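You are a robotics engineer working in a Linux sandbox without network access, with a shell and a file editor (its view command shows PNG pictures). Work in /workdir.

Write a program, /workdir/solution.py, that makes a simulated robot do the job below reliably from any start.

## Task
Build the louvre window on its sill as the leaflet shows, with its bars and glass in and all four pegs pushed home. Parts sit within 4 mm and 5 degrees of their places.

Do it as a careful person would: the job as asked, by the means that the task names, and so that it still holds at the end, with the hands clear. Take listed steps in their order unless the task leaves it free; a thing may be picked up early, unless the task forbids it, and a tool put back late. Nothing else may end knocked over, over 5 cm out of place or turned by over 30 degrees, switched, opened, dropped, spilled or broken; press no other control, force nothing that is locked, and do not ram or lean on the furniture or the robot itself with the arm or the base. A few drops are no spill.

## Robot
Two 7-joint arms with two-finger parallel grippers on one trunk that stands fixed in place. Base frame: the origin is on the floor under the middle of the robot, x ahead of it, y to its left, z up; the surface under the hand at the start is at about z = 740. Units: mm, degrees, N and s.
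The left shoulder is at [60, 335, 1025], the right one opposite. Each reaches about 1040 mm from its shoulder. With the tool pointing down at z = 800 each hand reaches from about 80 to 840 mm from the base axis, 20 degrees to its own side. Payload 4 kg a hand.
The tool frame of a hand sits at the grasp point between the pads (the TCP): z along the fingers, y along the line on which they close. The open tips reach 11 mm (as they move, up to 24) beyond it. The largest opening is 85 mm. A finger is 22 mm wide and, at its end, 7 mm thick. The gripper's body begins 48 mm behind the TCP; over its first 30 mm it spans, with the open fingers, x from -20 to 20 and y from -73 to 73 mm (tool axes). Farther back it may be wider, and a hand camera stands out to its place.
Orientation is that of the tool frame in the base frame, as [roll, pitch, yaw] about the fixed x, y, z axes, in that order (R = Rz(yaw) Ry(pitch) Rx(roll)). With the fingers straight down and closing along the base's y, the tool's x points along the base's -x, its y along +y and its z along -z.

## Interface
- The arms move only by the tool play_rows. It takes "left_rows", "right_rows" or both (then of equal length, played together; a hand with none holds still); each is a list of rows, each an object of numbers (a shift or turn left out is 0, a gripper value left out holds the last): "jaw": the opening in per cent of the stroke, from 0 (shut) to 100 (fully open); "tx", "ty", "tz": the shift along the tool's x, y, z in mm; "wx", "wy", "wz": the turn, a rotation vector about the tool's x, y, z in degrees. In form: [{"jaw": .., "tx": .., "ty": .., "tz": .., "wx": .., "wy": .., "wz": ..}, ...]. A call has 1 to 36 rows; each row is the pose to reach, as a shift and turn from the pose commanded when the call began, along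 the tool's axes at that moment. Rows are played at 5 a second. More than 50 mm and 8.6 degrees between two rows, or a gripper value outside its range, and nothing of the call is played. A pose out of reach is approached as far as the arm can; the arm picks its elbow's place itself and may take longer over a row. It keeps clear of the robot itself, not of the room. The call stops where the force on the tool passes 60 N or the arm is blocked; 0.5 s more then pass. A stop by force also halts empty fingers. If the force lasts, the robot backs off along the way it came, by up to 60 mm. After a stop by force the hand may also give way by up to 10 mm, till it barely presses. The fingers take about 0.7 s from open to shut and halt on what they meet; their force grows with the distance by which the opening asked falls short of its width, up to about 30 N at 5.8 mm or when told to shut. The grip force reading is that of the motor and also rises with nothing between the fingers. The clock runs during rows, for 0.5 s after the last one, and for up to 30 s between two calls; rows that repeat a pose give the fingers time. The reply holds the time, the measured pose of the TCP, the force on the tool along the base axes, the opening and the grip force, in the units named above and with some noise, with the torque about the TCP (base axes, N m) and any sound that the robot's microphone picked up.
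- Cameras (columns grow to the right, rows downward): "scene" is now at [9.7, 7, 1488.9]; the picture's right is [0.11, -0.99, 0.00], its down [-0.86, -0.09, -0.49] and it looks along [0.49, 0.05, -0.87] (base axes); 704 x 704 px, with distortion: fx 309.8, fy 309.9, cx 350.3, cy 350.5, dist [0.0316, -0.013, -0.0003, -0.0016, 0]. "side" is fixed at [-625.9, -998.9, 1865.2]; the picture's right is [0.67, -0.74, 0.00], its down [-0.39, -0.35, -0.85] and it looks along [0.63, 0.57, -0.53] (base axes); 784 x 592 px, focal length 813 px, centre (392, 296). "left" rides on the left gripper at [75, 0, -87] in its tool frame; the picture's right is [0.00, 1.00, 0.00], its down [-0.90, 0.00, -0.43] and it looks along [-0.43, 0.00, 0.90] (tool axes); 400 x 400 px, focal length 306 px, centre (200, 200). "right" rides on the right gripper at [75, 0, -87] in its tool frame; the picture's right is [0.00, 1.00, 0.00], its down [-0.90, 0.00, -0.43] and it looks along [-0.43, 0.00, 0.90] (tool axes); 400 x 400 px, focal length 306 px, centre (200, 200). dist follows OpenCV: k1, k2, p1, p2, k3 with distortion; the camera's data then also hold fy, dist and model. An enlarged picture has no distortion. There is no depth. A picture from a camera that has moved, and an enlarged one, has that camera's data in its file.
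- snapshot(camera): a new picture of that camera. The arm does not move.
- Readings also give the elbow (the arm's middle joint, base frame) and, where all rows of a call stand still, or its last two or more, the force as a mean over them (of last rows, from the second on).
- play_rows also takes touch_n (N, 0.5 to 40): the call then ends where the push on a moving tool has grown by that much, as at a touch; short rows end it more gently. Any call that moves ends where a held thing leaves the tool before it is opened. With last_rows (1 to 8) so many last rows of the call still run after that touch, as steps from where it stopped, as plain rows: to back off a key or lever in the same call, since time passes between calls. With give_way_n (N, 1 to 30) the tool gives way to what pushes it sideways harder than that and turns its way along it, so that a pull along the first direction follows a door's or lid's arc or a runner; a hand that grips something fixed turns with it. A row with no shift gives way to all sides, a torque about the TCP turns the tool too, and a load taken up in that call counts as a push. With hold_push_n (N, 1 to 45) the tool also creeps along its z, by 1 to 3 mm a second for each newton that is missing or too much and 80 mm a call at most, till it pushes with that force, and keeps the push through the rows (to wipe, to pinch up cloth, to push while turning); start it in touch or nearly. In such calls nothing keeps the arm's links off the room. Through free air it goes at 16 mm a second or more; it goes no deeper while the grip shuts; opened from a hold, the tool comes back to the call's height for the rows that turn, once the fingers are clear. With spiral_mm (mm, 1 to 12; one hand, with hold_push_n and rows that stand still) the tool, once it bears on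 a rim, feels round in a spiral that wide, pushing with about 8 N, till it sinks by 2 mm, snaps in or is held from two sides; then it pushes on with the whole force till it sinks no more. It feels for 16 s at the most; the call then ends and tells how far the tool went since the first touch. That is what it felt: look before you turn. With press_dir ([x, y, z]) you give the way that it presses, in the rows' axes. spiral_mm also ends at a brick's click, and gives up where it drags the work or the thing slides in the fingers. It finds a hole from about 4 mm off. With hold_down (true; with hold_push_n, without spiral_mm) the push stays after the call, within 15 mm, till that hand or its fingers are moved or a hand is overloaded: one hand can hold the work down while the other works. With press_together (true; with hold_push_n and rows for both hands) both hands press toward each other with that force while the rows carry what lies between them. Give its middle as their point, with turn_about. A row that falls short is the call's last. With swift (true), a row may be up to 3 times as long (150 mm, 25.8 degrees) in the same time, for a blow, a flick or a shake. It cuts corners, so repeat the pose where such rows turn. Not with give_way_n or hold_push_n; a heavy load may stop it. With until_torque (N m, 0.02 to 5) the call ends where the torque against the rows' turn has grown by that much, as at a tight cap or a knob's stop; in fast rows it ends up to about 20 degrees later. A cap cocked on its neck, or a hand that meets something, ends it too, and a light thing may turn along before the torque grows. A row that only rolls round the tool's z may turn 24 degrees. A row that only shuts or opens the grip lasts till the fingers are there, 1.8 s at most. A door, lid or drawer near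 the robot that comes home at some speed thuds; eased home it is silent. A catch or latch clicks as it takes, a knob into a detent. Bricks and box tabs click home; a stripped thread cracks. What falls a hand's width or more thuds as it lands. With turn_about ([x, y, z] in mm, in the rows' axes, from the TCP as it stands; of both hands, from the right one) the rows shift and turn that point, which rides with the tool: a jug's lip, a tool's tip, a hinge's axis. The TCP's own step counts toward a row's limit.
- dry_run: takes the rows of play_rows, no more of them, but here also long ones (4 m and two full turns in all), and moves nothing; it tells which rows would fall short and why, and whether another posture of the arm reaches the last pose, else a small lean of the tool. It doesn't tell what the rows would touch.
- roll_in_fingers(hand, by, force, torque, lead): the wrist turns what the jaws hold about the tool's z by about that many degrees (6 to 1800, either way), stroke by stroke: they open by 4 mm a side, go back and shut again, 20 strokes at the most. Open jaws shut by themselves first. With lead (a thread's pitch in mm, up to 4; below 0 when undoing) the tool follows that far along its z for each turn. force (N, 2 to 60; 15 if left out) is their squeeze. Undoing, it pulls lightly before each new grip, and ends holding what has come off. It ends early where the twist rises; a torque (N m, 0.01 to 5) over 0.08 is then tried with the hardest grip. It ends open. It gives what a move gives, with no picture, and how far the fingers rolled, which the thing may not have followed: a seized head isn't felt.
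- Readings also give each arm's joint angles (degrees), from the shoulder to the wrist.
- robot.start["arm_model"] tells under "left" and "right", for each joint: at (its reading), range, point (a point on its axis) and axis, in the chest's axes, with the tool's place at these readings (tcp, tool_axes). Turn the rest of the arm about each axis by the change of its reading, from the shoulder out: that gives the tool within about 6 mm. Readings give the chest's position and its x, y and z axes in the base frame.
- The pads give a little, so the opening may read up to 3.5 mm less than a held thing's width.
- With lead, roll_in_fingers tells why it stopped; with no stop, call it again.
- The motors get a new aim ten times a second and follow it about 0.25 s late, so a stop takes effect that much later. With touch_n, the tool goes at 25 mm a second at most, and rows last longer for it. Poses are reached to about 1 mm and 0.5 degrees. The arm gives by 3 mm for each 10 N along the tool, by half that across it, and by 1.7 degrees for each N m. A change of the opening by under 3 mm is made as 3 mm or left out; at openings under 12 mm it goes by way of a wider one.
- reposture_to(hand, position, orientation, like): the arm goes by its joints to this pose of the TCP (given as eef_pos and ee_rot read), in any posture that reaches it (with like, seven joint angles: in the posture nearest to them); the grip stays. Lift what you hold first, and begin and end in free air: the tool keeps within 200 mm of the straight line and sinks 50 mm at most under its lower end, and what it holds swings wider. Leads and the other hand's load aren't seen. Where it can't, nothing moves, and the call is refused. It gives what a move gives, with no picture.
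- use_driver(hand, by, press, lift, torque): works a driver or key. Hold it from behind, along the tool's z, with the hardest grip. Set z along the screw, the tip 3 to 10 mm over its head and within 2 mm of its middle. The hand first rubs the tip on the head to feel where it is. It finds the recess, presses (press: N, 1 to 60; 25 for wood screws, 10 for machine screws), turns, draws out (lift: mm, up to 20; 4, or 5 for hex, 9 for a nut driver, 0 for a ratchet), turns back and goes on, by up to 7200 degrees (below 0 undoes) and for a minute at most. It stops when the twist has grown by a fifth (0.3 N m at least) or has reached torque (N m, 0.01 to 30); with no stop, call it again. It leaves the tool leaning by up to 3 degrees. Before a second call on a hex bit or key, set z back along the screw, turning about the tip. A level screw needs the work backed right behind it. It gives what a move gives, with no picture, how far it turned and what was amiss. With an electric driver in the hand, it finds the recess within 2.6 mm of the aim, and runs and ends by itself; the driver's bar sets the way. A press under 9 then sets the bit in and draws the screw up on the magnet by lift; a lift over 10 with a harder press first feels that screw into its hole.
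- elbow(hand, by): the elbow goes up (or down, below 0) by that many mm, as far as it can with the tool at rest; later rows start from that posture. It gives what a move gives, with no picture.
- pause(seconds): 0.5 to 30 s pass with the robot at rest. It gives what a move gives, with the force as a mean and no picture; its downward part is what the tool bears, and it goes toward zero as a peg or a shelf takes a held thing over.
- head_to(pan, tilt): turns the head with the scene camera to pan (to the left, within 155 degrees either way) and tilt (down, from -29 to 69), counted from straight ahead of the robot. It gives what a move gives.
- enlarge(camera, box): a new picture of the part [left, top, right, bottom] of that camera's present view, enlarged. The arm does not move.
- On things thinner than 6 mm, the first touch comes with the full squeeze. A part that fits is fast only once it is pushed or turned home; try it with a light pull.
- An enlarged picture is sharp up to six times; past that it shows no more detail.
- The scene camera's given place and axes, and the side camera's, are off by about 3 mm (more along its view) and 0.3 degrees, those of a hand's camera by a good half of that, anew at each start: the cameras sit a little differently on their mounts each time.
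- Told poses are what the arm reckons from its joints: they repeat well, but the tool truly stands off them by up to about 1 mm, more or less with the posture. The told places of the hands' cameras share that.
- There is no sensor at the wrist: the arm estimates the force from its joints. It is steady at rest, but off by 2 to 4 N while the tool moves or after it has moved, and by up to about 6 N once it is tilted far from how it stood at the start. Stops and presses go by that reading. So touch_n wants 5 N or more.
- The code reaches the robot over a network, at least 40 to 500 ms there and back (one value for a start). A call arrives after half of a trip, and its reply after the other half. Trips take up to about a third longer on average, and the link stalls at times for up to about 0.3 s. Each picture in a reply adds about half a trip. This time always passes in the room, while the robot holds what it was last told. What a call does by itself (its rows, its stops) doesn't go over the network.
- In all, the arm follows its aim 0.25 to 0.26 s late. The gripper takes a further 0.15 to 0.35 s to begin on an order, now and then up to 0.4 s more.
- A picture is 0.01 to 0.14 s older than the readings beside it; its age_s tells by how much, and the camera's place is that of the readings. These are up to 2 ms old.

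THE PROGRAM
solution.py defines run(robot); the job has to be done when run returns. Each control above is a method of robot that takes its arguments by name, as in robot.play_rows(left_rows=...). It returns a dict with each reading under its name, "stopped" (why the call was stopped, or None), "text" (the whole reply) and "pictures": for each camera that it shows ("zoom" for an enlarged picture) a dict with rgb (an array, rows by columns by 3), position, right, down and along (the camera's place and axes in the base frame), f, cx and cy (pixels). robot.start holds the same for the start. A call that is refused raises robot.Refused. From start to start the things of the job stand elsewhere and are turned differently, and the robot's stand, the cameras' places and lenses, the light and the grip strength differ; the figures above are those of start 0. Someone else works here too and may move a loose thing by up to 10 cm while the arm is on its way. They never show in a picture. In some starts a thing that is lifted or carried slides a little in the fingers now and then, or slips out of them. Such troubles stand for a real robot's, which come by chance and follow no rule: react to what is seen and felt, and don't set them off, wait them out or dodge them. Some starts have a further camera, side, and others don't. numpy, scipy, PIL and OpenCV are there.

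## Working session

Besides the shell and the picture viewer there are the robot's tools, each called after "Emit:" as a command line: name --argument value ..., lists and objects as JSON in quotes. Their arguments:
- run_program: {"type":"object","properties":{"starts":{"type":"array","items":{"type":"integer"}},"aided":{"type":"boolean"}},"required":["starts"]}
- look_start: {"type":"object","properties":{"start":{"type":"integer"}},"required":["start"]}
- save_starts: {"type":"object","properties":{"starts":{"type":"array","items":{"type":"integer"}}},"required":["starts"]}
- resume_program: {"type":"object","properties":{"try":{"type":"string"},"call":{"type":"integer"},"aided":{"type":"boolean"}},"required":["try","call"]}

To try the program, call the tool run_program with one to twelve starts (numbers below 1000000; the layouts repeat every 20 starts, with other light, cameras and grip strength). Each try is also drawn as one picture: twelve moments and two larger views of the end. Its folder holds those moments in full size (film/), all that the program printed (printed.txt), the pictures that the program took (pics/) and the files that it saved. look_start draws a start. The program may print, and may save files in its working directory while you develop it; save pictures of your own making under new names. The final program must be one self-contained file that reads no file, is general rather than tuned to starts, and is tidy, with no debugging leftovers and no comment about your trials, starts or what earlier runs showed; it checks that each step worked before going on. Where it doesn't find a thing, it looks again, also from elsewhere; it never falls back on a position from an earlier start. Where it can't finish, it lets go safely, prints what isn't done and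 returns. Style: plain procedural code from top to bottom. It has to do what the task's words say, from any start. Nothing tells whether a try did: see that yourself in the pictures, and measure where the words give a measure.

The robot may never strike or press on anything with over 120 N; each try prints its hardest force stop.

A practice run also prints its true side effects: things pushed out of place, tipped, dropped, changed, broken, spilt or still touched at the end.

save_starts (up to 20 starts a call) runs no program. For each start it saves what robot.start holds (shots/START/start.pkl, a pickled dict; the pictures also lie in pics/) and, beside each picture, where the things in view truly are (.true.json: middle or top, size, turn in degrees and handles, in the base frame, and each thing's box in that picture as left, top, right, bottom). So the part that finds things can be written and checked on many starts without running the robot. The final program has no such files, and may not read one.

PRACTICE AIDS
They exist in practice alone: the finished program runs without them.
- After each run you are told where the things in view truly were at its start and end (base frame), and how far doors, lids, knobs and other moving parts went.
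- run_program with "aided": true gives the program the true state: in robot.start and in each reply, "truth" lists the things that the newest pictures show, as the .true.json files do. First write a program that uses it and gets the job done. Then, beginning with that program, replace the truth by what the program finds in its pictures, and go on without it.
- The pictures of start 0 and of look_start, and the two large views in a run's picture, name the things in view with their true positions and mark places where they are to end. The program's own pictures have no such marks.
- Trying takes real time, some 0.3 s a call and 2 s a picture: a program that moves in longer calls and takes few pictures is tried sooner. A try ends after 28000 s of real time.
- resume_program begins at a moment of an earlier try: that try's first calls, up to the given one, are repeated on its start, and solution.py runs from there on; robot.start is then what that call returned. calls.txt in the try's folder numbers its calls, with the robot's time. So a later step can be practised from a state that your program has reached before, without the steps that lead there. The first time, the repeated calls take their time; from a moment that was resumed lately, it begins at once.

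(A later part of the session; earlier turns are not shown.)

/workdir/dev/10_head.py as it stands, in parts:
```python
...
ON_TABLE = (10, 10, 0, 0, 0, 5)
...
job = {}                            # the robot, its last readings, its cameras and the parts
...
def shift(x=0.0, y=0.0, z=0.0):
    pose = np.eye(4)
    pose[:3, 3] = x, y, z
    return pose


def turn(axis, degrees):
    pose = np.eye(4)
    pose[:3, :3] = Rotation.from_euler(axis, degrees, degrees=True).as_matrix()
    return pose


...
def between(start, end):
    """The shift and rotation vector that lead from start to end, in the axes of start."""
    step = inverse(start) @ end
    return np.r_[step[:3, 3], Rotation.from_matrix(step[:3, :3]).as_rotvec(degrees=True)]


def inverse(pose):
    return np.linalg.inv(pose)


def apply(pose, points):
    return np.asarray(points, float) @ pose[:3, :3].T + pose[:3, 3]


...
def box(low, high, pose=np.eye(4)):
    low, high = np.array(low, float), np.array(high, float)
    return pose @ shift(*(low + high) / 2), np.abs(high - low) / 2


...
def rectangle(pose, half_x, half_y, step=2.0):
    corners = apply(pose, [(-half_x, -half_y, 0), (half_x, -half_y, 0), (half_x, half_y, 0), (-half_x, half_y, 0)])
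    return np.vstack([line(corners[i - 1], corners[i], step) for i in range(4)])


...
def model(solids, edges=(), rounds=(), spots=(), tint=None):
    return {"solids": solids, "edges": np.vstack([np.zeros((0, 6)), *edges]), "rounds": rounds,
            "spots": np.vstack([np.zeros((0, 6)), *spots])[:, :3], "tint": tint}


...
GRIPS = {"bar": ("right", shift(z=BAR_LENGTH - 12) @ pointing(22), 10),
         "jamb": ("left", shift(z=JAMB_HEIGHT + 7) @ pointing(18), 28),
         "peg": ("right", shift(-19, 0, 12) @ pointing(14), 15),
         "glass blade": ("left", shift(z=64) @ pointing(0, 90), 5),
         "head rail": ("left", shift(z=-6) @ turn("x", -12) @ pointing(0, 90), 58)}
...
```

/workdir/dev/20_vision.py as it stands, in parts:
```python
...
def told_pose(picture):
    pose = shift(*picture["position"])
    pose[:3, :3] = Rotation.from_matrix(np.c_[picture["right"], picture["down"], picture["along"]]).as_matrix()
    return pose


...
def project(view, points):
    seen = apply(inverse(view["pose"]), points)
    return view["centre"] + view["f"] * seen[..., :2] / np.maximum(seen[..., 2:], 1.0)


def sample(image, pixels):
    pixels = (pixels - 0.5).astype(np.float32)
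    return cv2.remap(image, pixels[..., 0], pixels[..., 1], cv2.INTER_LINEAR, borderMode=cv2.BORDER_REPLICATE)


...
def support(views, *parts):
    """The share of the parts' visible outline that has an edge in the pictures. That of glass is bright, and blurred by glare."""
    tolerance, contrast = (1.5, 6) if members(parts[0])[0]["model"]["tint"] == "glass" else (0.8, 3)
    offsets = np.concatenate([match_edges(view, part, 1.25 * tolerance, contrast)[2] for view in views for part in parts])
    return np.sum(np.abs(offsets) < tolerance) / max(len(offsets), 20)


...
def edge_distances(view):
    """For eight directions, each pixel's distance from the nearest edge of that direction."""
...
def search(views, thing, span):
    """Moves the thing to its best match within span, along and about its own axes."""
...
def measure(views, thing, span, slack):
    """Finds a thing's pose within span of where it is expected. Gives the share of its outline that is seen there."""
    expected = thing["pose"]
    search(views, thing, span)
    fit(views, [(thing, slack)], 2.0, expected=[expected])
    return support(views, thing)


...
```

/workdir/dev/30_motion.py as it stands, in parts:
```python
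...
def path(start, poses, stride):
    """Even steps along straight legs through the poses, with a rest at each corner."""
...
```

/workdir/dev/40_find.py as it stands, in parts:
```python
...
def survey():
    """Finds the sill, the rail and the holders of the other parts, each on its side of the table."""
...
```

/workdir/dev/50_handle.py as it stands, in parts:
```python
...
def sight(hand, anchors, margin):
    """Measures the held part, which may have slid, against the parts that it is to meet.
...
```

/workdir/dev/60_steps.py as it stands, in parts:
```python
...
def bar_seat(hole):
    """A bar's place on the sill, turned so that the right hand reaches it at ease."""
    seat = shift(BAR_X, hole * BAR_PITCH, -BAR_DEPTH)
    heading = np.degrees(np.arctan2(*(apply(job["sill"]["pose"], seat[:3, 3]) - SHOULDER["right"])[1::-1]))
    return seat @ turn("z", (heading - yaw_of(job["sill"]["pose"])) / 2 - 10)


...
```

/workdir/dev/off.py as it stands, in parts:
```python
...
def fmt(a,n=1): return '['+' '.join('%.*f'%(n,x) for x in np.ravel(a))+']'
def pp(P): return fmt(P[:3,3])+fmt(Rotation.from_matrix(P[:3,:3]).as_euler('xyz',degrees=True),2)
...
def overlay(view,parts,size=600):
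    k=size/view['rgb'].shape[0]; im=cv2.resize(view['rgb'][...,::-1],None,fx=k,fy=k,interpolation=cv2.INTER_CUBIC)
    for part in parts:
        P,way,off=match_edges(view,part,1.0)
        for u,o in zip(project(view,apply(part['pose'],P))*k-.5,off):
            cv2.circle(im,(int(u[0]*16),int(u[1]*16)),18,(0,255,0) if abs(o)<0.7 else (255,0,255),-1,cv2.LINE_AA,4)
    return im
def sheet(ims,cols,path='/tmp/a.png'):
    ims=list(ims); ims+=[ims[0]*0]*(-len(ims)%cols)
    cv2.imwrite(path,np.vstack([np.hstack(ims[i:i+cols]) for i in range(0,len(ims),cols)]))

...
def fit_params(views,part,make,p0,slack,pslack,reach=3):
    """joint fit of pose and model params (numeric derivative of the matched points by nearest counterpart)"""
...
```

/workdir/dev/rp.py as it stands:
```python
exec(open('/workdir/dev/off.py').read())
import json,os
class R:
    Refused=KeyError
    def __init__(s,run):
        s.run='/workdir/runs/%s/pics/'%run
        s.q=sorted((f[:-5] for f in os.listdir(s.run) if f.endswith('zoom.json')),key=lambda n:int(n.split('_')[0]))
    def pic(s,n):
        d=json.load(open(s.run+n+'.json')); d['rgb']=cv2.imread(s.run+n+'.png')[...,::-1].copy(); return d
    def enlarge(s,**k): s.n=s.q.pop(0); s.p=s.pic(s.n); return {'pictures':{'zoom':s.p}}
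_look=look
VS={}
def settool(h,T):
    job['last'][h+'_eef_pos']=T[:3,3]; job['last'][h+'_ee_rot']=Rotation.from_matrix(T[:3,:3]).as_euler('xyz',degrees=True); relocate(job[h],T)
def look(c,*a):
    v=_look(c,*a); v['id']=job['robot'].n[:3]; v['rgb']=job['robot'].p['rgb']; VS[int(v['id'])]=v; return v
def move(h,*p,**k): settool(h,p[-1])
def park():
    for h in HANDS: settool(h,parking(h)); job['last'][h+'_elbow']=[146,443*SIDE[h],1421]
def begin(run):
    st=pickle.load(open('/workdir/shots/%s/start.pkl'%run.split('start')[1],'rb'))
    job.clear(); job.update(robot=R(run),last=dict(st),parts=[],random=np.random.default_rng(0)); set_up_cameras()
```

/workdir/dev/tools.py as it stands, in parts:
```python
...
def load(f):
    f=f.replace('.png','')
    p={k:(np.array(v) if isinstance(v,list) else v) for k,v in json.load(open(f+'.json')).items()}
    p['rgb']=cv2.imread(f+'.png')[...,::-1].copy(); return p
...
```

View /tmp/a.png

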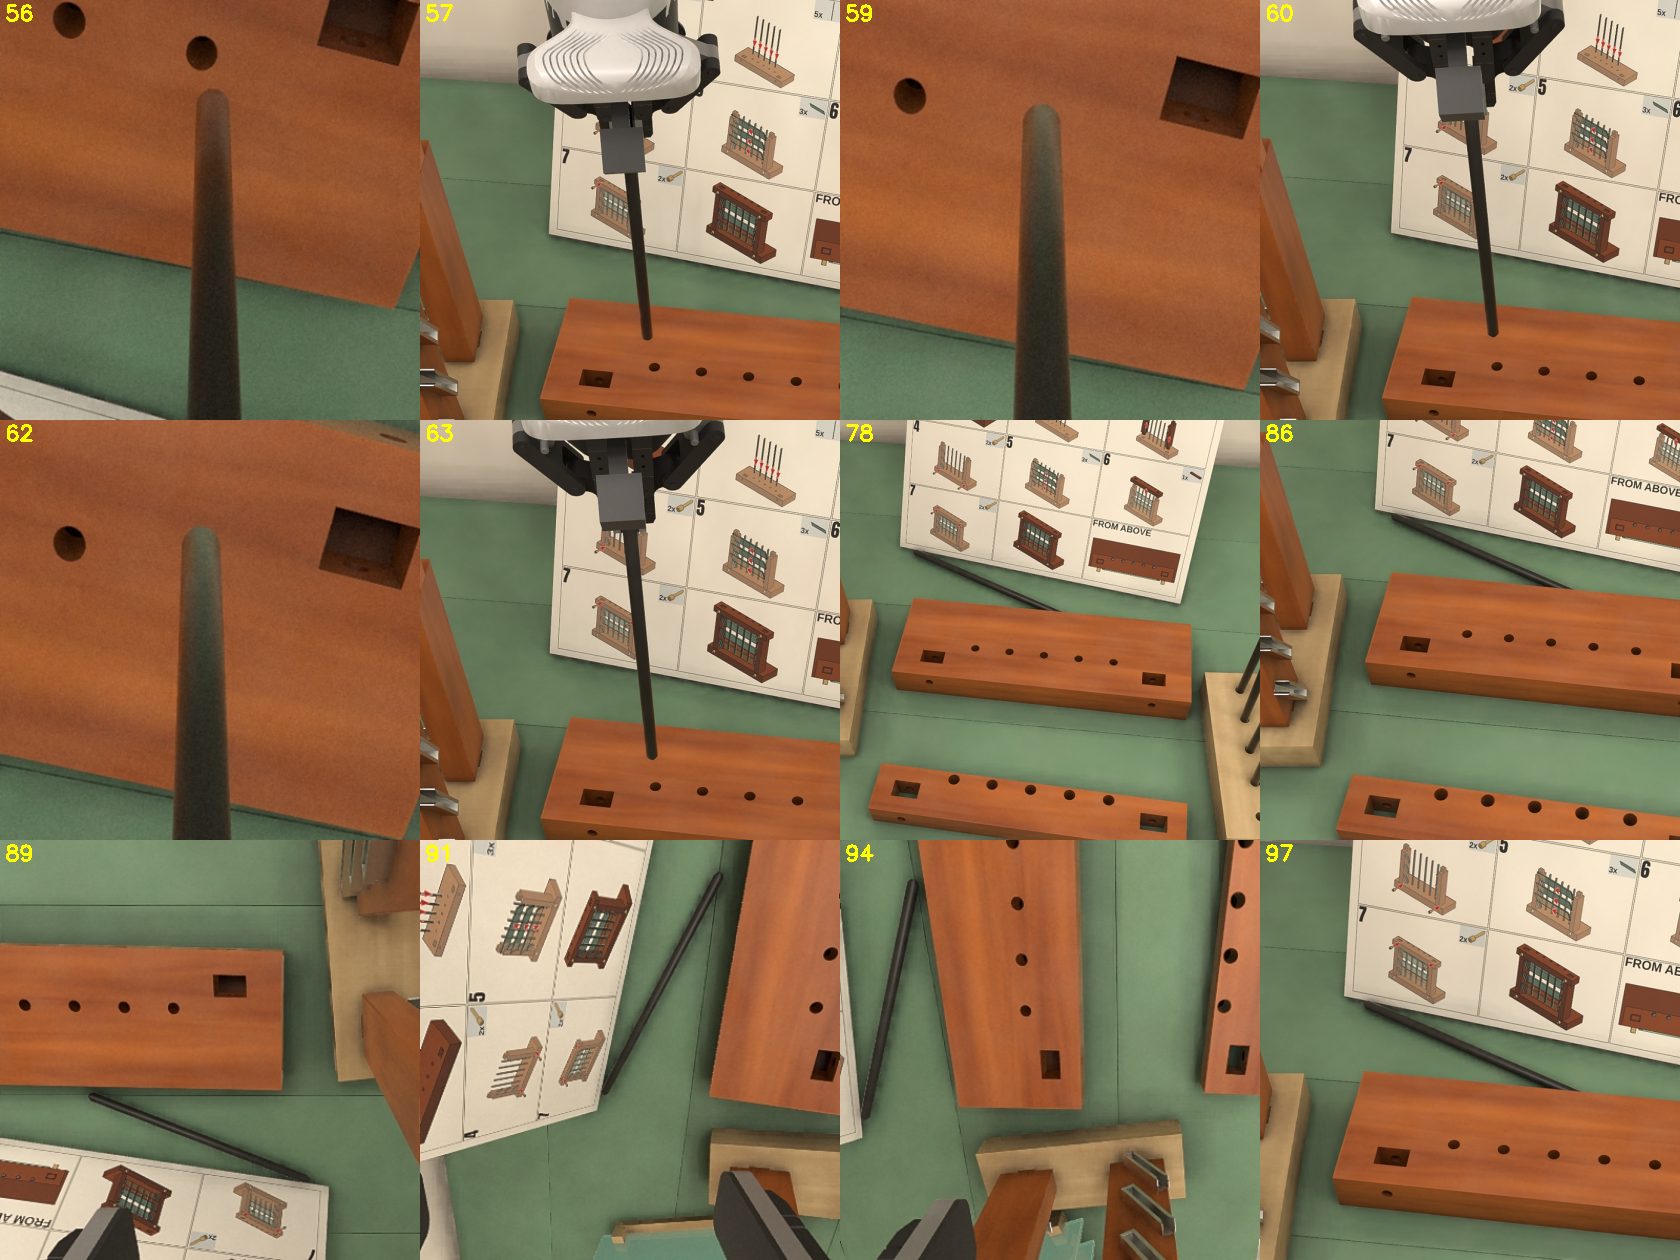

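```bash
cd /workdir && cat > dev/t42.py <<'E'
exec(open('/workdir/dev/rp.py').read())
begin('092_start167'); rb=job['robot']
if not os.path.exists('/tmp/j167.pkl'):
    survey(); job['last'].pop('pictures'); pickle.dump({k:v for k,v in job.items() if k!='robot'},open('/tmp/j167.pkl','wb'))
job.clear(); job.update(pickle.load(open('/tmp/j167.pkl','rb')),robot=rb)
sill=job['sill']; bar=job['bars'][0]; bar.update(beam=sill,seat=bar_seat(2))
E
cat > dev/t43.py <<'E'
exec(open('/workdir/dev/t42.py').read())
IM=[]
def draw(vs,ps): IM.extend(overlay(v,ps,600) for v in vs)
job['last']['right_width']=10; job['last']['right_elbow']=[250,-200,1350]
for k,(a,b) in enumerate([(56,57),(59,60),(62,63)]):
    T=told_pose(rb.pic('%03d_zoom'%a))@inverse(job['right']['on_tool']); settool('right',T)
    if k==0: bar.update(holder=job['right'],pose=T@inverse(GRIPS['bar'][1]))
    print('tool',pp(T))
    rb.q=['%03d_zoom'%a,'%03d_zoom'%b]; print(sight('right',[sill],59), fmt(between(T,bar['pose']@GRIPS['bar'][1])))
sheet(IM[::2]+IM[1::2],3)
E
python dev/t43.py | tail -22
```

```text
spot jamb stand ['018'] [531.9 313.5 780.0][0.00 0.00 6.12] [11.9 13.5 -0.0 0.0 0.0 6.1] 0.87
spot jamb stand ['019'] [531.9 313.7 780.0][0.00 0.00 6.17] [-0.0 0.2 -0.0 0.0 -0.0 0.0] 0.99
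mount scene [0.5 -1.2 0.6][-0.25 -0.22 -0.38]
mount left [-0.1 0.3 0.4][0.20 0.15 0.07]
mount right [-0.6 1.2 3.3][0.25 0.24 -0.12]
sill [583.3 50.1 780.0][-0.00 0.00 -0.98] [0.41 0.82 0.85 0.81 0.85 0.87 0.82 0.75 1.00 1.00 1.00]
head rail [364.7 47.4 772.0][0.00 -0.00 -2.15] [0.00 0.97 0.91 0.70 0.40 0.97 0.73 0.70 1.00 1.00 1.00]
bar rack [459.1 -199.4 780.0][-0.00 0.00 4.37] [0.69 0.62 0.87 0.94 0.00 0.84 0.78 0.00 0.99 0.98 0.00]
peg block [454.1 -347.8 777.0][-0.00 -0.00 29.61] [0.26 0.33 0.46 0.36 0.00 0.00 0.00 0.00 0.00 0.99 0.00]
jamb stand [526.1 315.4 780.0][0.00 0.00 6.55] [0.00 0.89 0.49 0.00 0.47 0.77 0.80 0.25 0.96 0.00 0.91]
agreement [0.82 0.87 0.82 0.80 1.00 1.00]
spot rack of glass ['042'] [633.4 470.7 750.0][0.00 0.00 21.02] [83.4 20.7 0.0 0.0 0.0 21.0] 0.99
spot rack of glass ['044'] [633.6 470.8 750.0][0.00 0.00 21.05] [0.3 0.0 -0.0 0.0 0.0 0.0] 1.00
tool [572.3 138.3 1062.5][179.61 22.17 -168.65]
sight ['056', '057'] [6.6 2.6 35.0 -0.0 -5.0 0.1] held [0.75 0.95] [0.90 1.00] anchors [0.99 1.00] ['[-0.8 1.0 -0.4]', '[-0.1 0.1 0.2]']
44.24425221797205 [6.6 2.6 35.0 -0.0 -5.0 0.1]
tool [568.3 135.3 1091.3][-179.82 17.80 -168.90]
sight ['059', '060'] [-0.1 0.3 -0.3 -0.1 -1.0 0.0] held [0.96] [0.91 1.00] anchors [0.93 1.00] ['[-0.8 1.2 -0.2]', '[-0.2 0.0 0.2]']
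4.747525552286785 [5.9 3.0 34.8 -0.1 -5.9 0.1]
tool [567.6 134.6 1095.5][-179.99 16.35 -168.43]
sight ['062', '063'] [0.0 -0.4 1.6 0.1 -0.5 -0.0] held [0.96] [0.90 1.00] anchors [0.94 1.00] ['[-0.5 1.0 -0.3]', '[-0.2 0.1 0.2]']
3.3368399969265656 [5.6 2.6 36.5 -0.1 -6.5 0.1]
```

View /tmp/a.png

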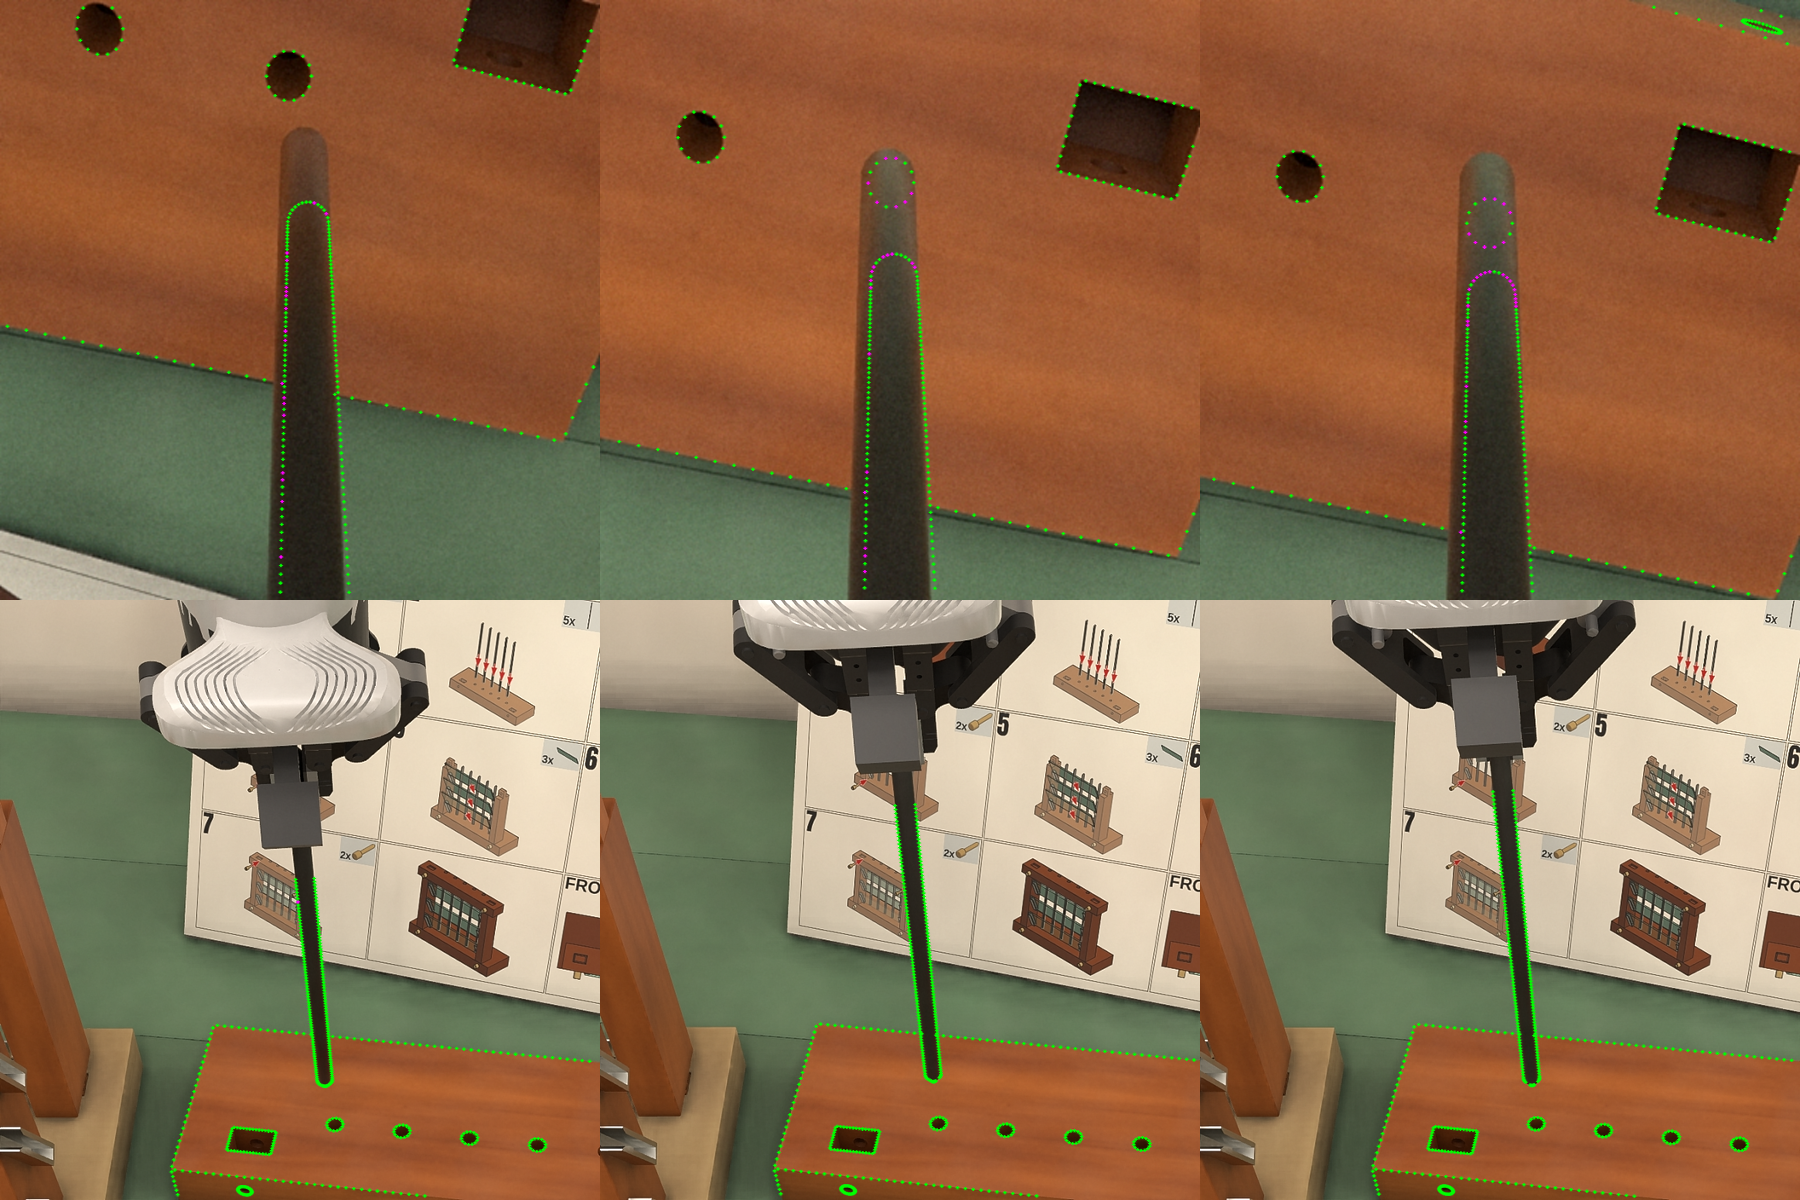

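```bash
cd /workdir && cat > dev/t43.py <<'E'
exec(open('/workdir/dev/t42.py').read())
IM=[]
job['last']['right_width']=10; job['last']['right_elbow']=[250,-200,1350]
_ma=measure_about
def measure_about(views,part,pivot,span,slack):
    if not IM:
        print('nominal',[support([v],part) for v in views]); IM.append(overlay(views[0],[part],600))
        e=(edge_distances(views[0]).min(0)==0).astype(np.uint8)*255; IM.append(cv2.resize(cv2.cvtColor(e,8),(600,600))); print('grain',[v['grain'] for v in views],views[0]['size'])
    b=part['pose']; s=_ma(views,part,pivot,span,slack); print(s,[support([v],part) for v in views],fmt(between(T,part['pose']@GRIPS['bar'][1])))
    if len(IM)<3: IM.append(overlay(views[0],[part],600))
    return s
a,b=56,57
T=told_pose(rb.pic('%03d_zoom'%a))@inverse(job['right']['on_tool']); settool('right',T)
bar.update(holder=job['right'],pose=T@inverse(GRIPS['bar'][1]))
rb.q=['%03d_zoom'%a,'%03d_zoom'%b]; print(sight('right',[sill],59), fmt(between(T,bar['pose']@GRIPS['bar'][1])))
sheet(IM,3)
im=VS[56]['rgb']; print(im[175:185,178:230].mean(0).round().astype(int).T)
E
python dev/t43.py | tail -22; ls runs | tail -80 | tr '\n' ' '; ls runs/*/views.pkl | wc -l
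```

```text
nominal [np.float64(0.4057971014492754), np.float64(0.21621621621621623)]
grain [0.010709220543503761, 0.003601950593292713] 400
0.7517482517482518 [np.float64(1.0), np.float64(0.5202702702702703)] [-0.6 1.0 0.7 -0.2 0.2 0.1]
0.953416149068323 [np.float64(0.9013157894736842), np.float64(1.0)] [6.6 2.6 35.0 -0.0 -5.0 0.1]
sight ['056', '057'] [6.6 2.6 35.0 -0.0 -5.0 0.1] held [0.75 0.95] [0.90 1.00] anchors [0.99 1.00] ['[-0.8 1.0 -0.4]', '[-0.1 0.1 0.2]']
44.24425221797205 [6.6 2.6 35.0 -0.0 -5.0 0.1]
[[152 154 155 154 156 153 138 111 100  92  86  81  76  72  69  66  65  64  64  62  61  59  59  58  58  59  56  57  58  59  59  58  59  63  65  65  68  72  79  83  90
   96 106 128 151 152 152 154 154 154 152 154]
 [ 85  88  87  87  90  89  79  59  54  50  47  46  43  42  41  40  39  38  39  37  37  38  38  38  40  40  38  39  41  42  40  40  40  43  44  43  45  47  50  52  54
   56  59  74  90  87  87  88  89  88  87  90]
 [ 44  47  46  46  49  49  42  27  26  24  24  24  23  22  23  23  22  22  24  24  23  23  24  22  25  26  24  25  26  26  26  25  25  27  27  27  27  28  30  31  32
   33  33  43  54  49  47  49  49  48  47  50]]
071_start101 071_start102 071_start103 071_start104 071_start105 071_start106 071_start107 072_start101 073_start101 074_start101 075_start101 076_start100 077_start100 078_start108 078_start109 078_start110 078_start111 078_start114 078_start115 078_start119 078_start121 079_start117 079_start118 079_start128 079_start131 080_start112 080_start113 080_start116 080_start120 080_start126 080_start127 080_start130 080_start135 080_start139 080_start141 081_start120 082_start120 083_start126 084_start126 085_start126 086_start126 087_start126 088_start140 088_start142 088_start143 088_start144 088_start145 088_start146 088_start148 088_start149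 088_start150 088_start152 088_start154 088_start161 089_start147 089_start151 089_start153 089_start155 089_start156 089_start157 089_start158 089_start159 089_start160 089_start170 089_start174 089_start181 090_start146 091_start146 092_start162 092_start163 092_start164 092_start165 092_start166 092_start167 092_start168 092_start169 092_start172 092_start173 092_start175 092_start201 152
```

View /tmp/a.png

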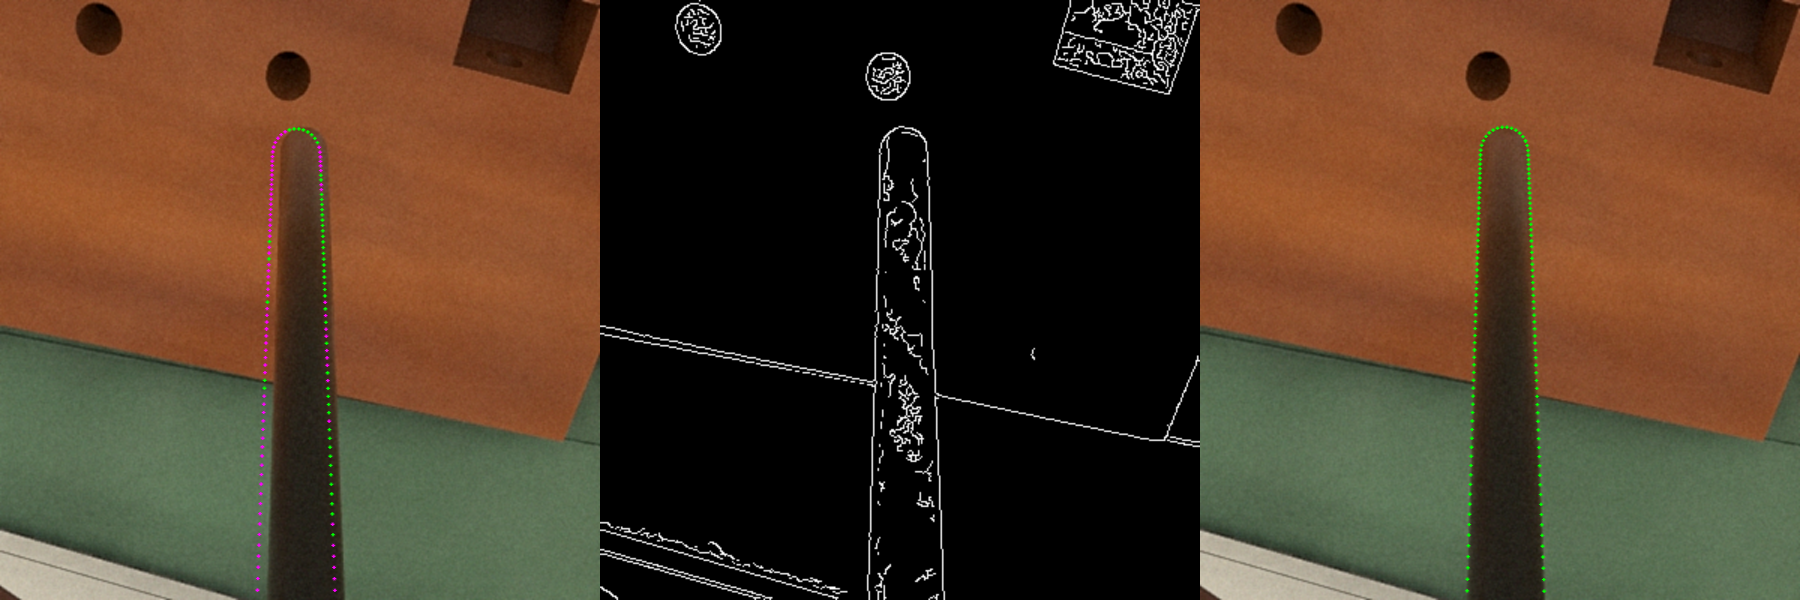

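```bash
cd /workdir && python - <<'E'
import glob,re,collections,numpy as np
multi=[];n=collections.Counter(); ins=collections.defaultdict(list)
for f in sorted(glob.glob('runs/0[6-9]*/log.txt')):
    cur=None; L=open(f).read().splitlines()
    for i,l in enumerate(L):
        m=re.search(r'==== SAVE ([a-z_]+)\d',l)
        if m and m[1]!='trouble': cur=m[1]
        m=re.match(r'\d+ sight (\[.*?\]) \[(.*?)\] held \[(.*?)\] \[(.*?)\]',l)
        if m:
            n[cur]+=1; d=np.array(m[2].split(),float)
            if len(m[3].split())>1 or np.abs(d[:3]).max()>8: multi.append((f.split('/')[1],cur,m[1],m[2],m[3],m[4]))
        m=re.match(r'\d+ in \[(.*?)\] \[(.*?)\]',l)
        if m and i and (' in [' in L[i-1] or '>' in L[i-1] and ' in [' in L[i-2]):
            d=np.array(m[1].split(),float)
            if cur in('bar','jamb','glass_blade') and d[2]<6: ins[cur].append((d[2],'TOUCH' in L[i-1]))
print(n)
for k,v in ins.items():
    v=np.array(v); print(k,len(v),'touch',v[:,1].mean(),np.percentile(v[:,0],[0,1,10,50,90,99,100]).round(1), 'no touch', np.sort(v[v[:,1]==0,0]).round(1)[:30])
print(collections.Counter(m[1] for m in multi))
for m in multi:
    if m[0]>='066': print(*m,sep=' | ')
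E
```

```text
Counter({'bar': 230, 'peg': 173, 'glass_blade': 123, 'jamb': 94, 'head_rail': 37, None: 2})
bar 209 touch 0.11004784688995216 [-3.8 -3.2 -0.6  0.2  0.8  1.6  2.3] no touch [-3.8 -3.3 -3.2 -3.2 -2.8 -2.3 -2.1 -1.7 -1.4 -1.1 -1.  -1.  -1.  -0.8
 -0.7 -0.7 -0.7 -0.6 -0.6 -0.6 -0.6 -0.6 -0.6 -0.6 -0.5 -0.5 -0.5 -0.5
 -0.5 -0.5]
jamb 83 touch 0.0 [-4.2 -4.1 -3.4 -2.5 -1.4 -0.9 -0.2] no touch [-4.2 -4.  -3.8 -3.7 -3.6 -3.6 -3.6 -3.5 -3.4 -3.4 -3.4 -3.4 -3.4 -3.3
 -3.1 -3.1 -3.1 -3.1 -3.1 -3.1 -3.  -3.  -3.  -2.9 -2.9 -2.9 -2.9 -2.9
 -2.9 -2.8]
glass_blade 111 touch 0.12612612612612611 [-4.4 -4.3 -3.3 -2.2 -0.6  2.2  2.6] no touch [-4.4 -4.3 -3.8 -3.7 -3.6 -3.5 -3.5 -3.4 -3.4 -3.3 -3.3 -3.3 -3.3 -3.2
 -3.2 -3.2 -3.2 -3.1 -3.1 -3.1 -3.1 -3.  -3.  -3.  -3.  -3.  -3.  -3.
 -2.8 -2.8]
Counter({'glass_blade': 5, 'bar': 3, 'peg': 2, 'head_rail': 1, 'jamb': 1})
071_start100 | bar | [108, 109] | 7.0 0.6 5.9 0.3 1.7 -0.2 | 0.83 0.86 | 0.76 0.97
071_start100 | bar | [111, 112] | -0.8 -0.2 13.6 -0.3 -0.8 0.1 | 1.00 | 1.00 1.00
071_start100 | head_rail | [499, 500] | -1.0 0.1 -9.1 -0.5 3.9 -0.4 | 0.98 | 0.99 0.98
078_start111 | peg | [557, 558] | 2.3 0.0 -3.7 0.0 11.8 0.1 | 0.79 0.82 0.99 | 0.99 0.00
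078_start119 | glass_blade | [431, 432] | 1.7 0.2 18.3 -0.0 0.3 -0.9 | 0.85 0.90 | 0.96 0.85
078_start119 | glass_blade | [539, 540] | -9.9 3.3 0.0 -0.2 2.0 0.1 | 0.97 | 1.00 0.95
079_start131 | glass_blade | [376, 377] | -1.6 -0.2 13.2 -0.2 0.2 -0.0 | 0.90 | 1.00 0.86
080_start130 | glass_blade | [453, 454] | -3.1 -0.7 8.4 -0.3 -0.2 -0.1 | 0.98 | 1.00 0.97
080_start141 | jamb | [166, 167] | 6.0 -0.1 22.7 0.1 0.3 -0.1 | 0.92 | 0.90 0.93
088_start143 | glass_blade | [350, 351] | -1.2 -1.2 34.1 0.6 -0.8 -0.0 | 0.68 1.00 | 1.00 1.00
088_start148 | bar | [180, 181] | 5.6 0.2 10.4 0.3 0.5 -0.1 | 1.00 | 1.00 0.99
091_start146 | peg | [83, 84] | -2.5 -0.7 9.8 0.2 -9.7 0.2 | 0.85 0.88 | 0.92 0.50
```

```bash
cd /workdir && python - <<'E'
import json,glob
d=json.load(open('shots/167/pics/000_scene.true.json')); print([t['name'] for t in (d if isinstance(d,list) else d['things'])])
E
ls shots | tr '\n' ' '; grep -n "solids_but\|furniture" dev/[1-9]0_*.py; grep -B3 -A1 " in \[[-0-9. ]* -[23]\.[0-9]* [-0-9.]* [-0-9.]* [-0-9.]*\]" runs/08[08]*/log.txt | head -0; python - <<'E'
import glob,re,numpy as np
for f in sorted(glob.glob('/workdir/runs/0[6-9]*/log.txt')):
    cur=None; L=open(f).read().splitlines()
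    for i,l in enumerate(L):
        m=re.search(r'==== SAVE ([a-z_]+\d)',l)
        if m and not m[1].startswith('trouble'): cur=m[1]
        m=re.match(r'\d+ in \[(.*?)\] \[(.*?)\]',l)
        if m and cur and cur.startswith('bar') and float(m[1].split()[2])<-1.2: print(f,cur,l, [x[:90] for x in L[i-5:i] if 'sight' in x])
E
```

```text
['window sill', 'left jamb', 'right jamb', 'burglar bar', 'burglar bar', 'burglar bar', 'burglar bar', 'burglar bar', 'glass blade', 'glass blade', 'glass blade', 'head rail', 'frame peg', 'frame peg', 'frame peg', 'frame peg']
0 1 10 11 12 13 14 15 16 164 167 17 18 19 2 3 4 5 6 7 8 9 dev/70_recover.py:16:def furniture():
dev/70_recover.py:21:def solids_but(part):
dev/70_recover.py:22:    return furniture() + [solid for other in job["parts"] if other is not part for solid in solids_of(other)]
dev/70_recover.py:62:    return rating * (foot > -4) * np.where(foot < 50, 1, 0.85) * ~inside(twists[:, :3], solids_but(part), 1)
dev/70_recover.py:70:    points = points[~inside(points, solids_but(part), 1)]
dev/70_recover.py:96:            free = ~inside(apply(part["pose"] @ core, 0.7 * half * CUBE), solids_but(part))
dev/70_recover.py:227:    others = solids_but(part)
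dev/70_recover.py:228:    firm = furniture() + [solid for other in job["parts"] if other["holder"] or other is part for solid in solids_of(other)]
dev/70_recover.py:317:        sunk = inside(apply(part["pose"], np.outer(np.arange(PEG_SHAFT), (1, 0, 0))), solids_but(part)).sum()
/workdir/runs/078_start114/log.txt bar4 109 in [0.18 -0.12 -3.31 -0.04 -0.07 -0.00] [1.4 3.4 -1.0] ['105 sight [104, 105] [-3.0 1.1 4.8 -0.0 0.4 0.0] held [0.99] [0.97 1.00] anchors [0.98 1.0']
/workdir/runs/078_start115/log.txt bar5 130 in [0.29 -0.15 -1.36 -0.11 -0.21 0.12] [-1.3 -0.7 5.8] ['127 sight [126, 127] [-0.9 -0.6 1.8 -0.1 -0.0 0.0] held [1.00] [1.00 1.00] anchors [0.98 1']
/workdir/runs/079_start131/log.txt bar4 120 in [0.28 0.93 -3.75 -0.33 -0.17 -0.07] [0.3 -1.2 1.1] ['116 sight [115, 116] [-1.0 -0.1 1.0 0.1 0.6 -0.0] held [0.96] [0.96 0.96] anchors [0.97 1.']
/workdir/runs/080_start113/log.txt bar4 110 in [1.16 -0.24 -3.15 0.33 0.11 0.14] [0.2 0.7 3.0] ['106 sight [105, 106] [-2.5 -0.1 4.2 0.0 0.3 0.0] held [0.97] [0.94 1.00] anchors [1.00 1.0']
/workdir/runs/080_start116/log.txt bar2 69 in [0.05 -0.24 -2.80 0.16 0.13 -0.11] [0.1 -1.4 2.1] ['66 sight [65, 66] [-2.5 -0.6 3.8 0.1 0.2 -0.0] held [0.98] [0.96 1.00] anchors [1.00 1.00]']
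/workdir/runs/080_start120/log.txt bar4 110 in [0.15 -0.42 -2.09 0.41 0.20 -0.19] [0.2 -1.0 1.9] ['107 sight [106, 107] [-1.6 0.2 3.1 -0.1 0.5 0.1] held [0.99] [1.00 0.99] anchors [1.00 1.0']
/workdir/runs/088_start154/log.txt bar4 112 in [0.46 0.21 -2.28 -0.01 -0.25 0.10] [-2.4 -0.6 1.3] ['108 sight [107, 108] [-2.4 0.8 3.4 0.1 0.2 -0.0] held [0.98] [0.96 1.00] anchors [1.00 1.0']
/workdir/runs/088_start161/log.txt bar4 132 in [0.41 -0.06 -3.20 -0.07 -0.06 0.20] [-1.0 0.7 0.3] ['128 sight [127, 128] [-3.0 0.2 4.8 -0.0 0.1 0.0] held [0.99] [0.97 1.00] anchors [1.00 1.0']
/workdir/runs/088_start161/log.txt bar5 151 in [1.34 0.64 -1.71 -0.20 -0.22 0.07] [-2.1 -1.4 4.4] ['148 sight [147, 148] [-1.5 0.5 2.3 0.0 -0.0 -0.0] held [0.99] [0.97 1.00] anchors [1.00 1.']
```

```bash
cd /workdir && cat > dev/t44.py <<'E'
exec(open('/workdir/dev/rp.py').read())
seen={}
for d in sorted(glob.glob('/workdir/runs/0[89]*_start*'))[::-1]:
    n=int(d.split('start')[1])
    if os.path.basename(d)[:3] in('080','088','089','092'): seen.setdefault(n%20,os.path.basename(d))
IM=[]
for k in sorted(seen):
    rb=R(seen[k]); p=rb.pic(rb.q[0]); v={'pose':told_pose(p),'f':p['f'],'centre':np.array([p['cx'],p['cy']])}
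    t=json.load(open('/workdir/shots/%d/pics/000_scene.true.json'%k)); t=t if isinstance(t,list) else t['things']; s=[x for x in t if x['name']=='window sill'][0]
    S=shift(*s['centre'][:2],740)@turn('z',s['yaw']+90)
    X,Y=np.meshgrid(np.arange(320,20,-1.),np.arange(300,-300,-1.5),indexing='ij')
    im=sample(p['rgb'],project(v,apply(S,np.stack([X,Y,0*X],-1))))[...,::-1].copy()
    for x in(150,200,250): im[320-x]=(0,0,255) if x==150 else (255,0,0)
    cv2.putText(im,'%d x%d yaw%d'%(k,s['centre'][0],s['yaw']+90),(5,290),0,.6,(0,255,255),2); IM.append(im)
sheet(IM,5)
E
python dev/t44.py
```

```text
(no output)
```

View /tmp/a.png

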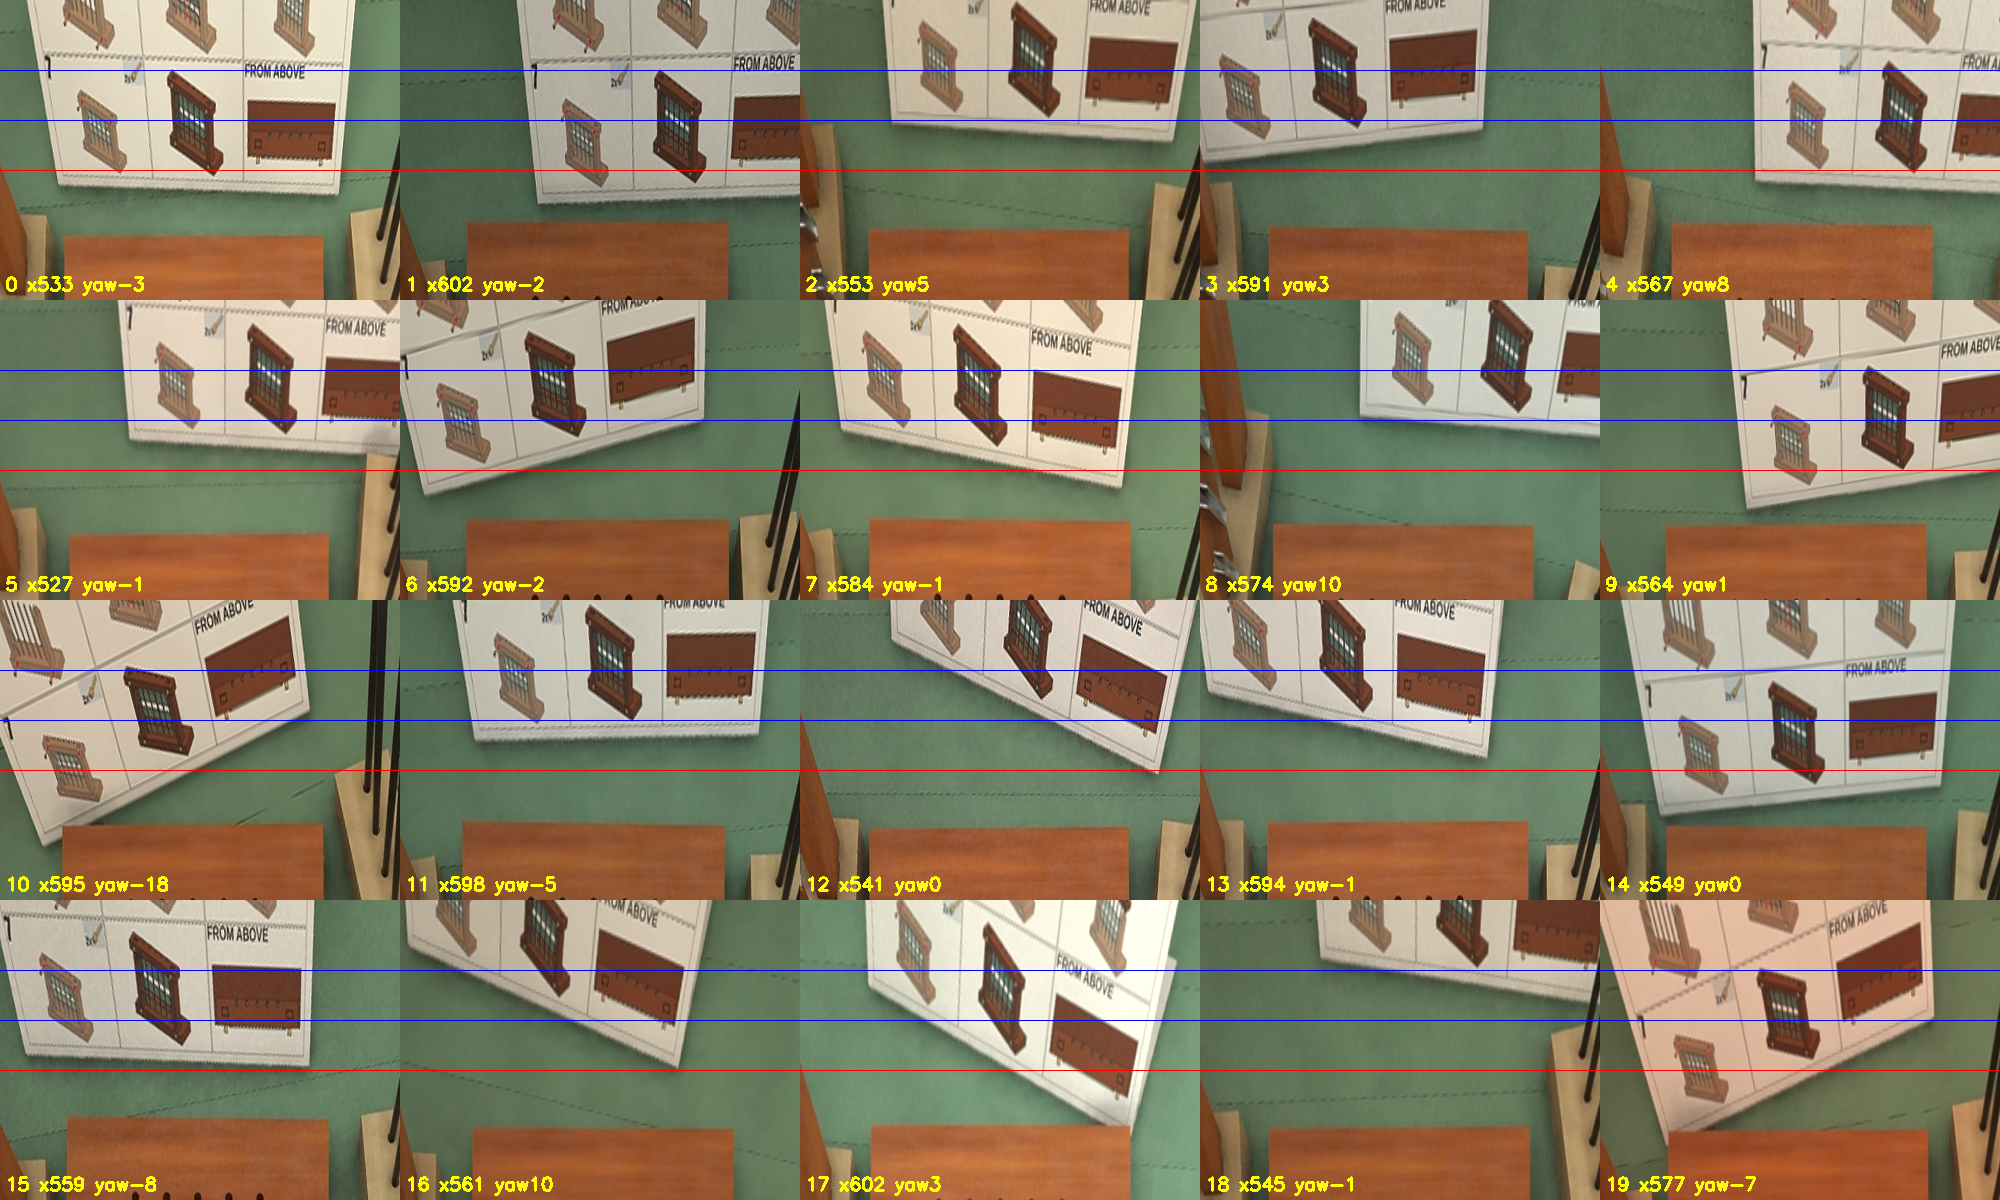

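```bash
cd /workdir && cat > dev/t45.py <<'E'
exec(open('/workdir/dev/t42.py').read())
park(); vs=[]
for n,c in((9,'scene'),(25,'right'),(22,'right'),(34,'left'),(32,'left'),(91,'left'),(63,'scene')):
    rb.q=['%03d_zoom'%n]
    if c!='scene': settool(c,told_pose(rb.pic(rb.q[0]))@inverse(job[c]['on_tool']))
    vs.append(look(c)); park()
def make(p):
    P=shift(z=p[3])@turn('y',p[0]); return model([box((0,-p[1]/2,0),(3,p[1]/2,p[2]),P)],[rectangle(P@shift(z=p[2]/2)@turn('y',90),p[2]/2,p[1]/2,5.)])
best=[]
for a in(10,15,20,25,30):
  for h in(280,300,320,340):
    L={'name':'leaflet','model':make([a,425,h,0]),'pose':sill['pose']@shift(160,30,-40)@turn('z',-8),'holder':None}
    best.append((measure(vs[:1],L,(15,15,0,0,0,3),ON_TABLE),a,h,L))
s,a,h,L=max(best,key=lambda b:b[0]); print(s,a,h)
p=[a,425,h,0]
for r in(12,6,3): p=fit_params(vs,L,make,p,ON_TABLE,(5,10,20,3),r); print(p,pp(L['pose']),fmt([support([v],L) for v in vs],2))
P=L['pose']@turn('y',p[0])
for v in vs[:1]:
    print(sample(v['tints'],project(v,apply(P,[(0,y,z) for y in(-207,207) for z in(10,150,290)]))[None])[0]-job['scene']['table'])
sheet([overlay(v,[L],480) for v in vs],4)
E
python dev/t45.py
```

```text
0.9795918367346939 30 320
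[ 29.8  420.48 320.     3.51] [736.8 78.3 740.0][-0.00 0.00 -8.42] [0.88 0.99 0.93 0.77 1.00 0.21 0.37]
[ 29.82 420.33 320.     3.72] [736.6 78.3 740.0][-0.00 0.00 -8.42] [0.88 0.99 0.92 0.81 1.00 0.19 0.37]
[ 29.82 420.37 320.     3.67] [736.6 78.3 740.0][-0.00 0.00 -8.41] [0.88 0.99 0.92 0.80 1.00 0.19 0.38]
[[0.22 0.15]
 [0.21 0.15]
 [0.22 0.15]
 [0.22 0.14]
 [0.23 0.15]
 [0.23 0.15]]
```

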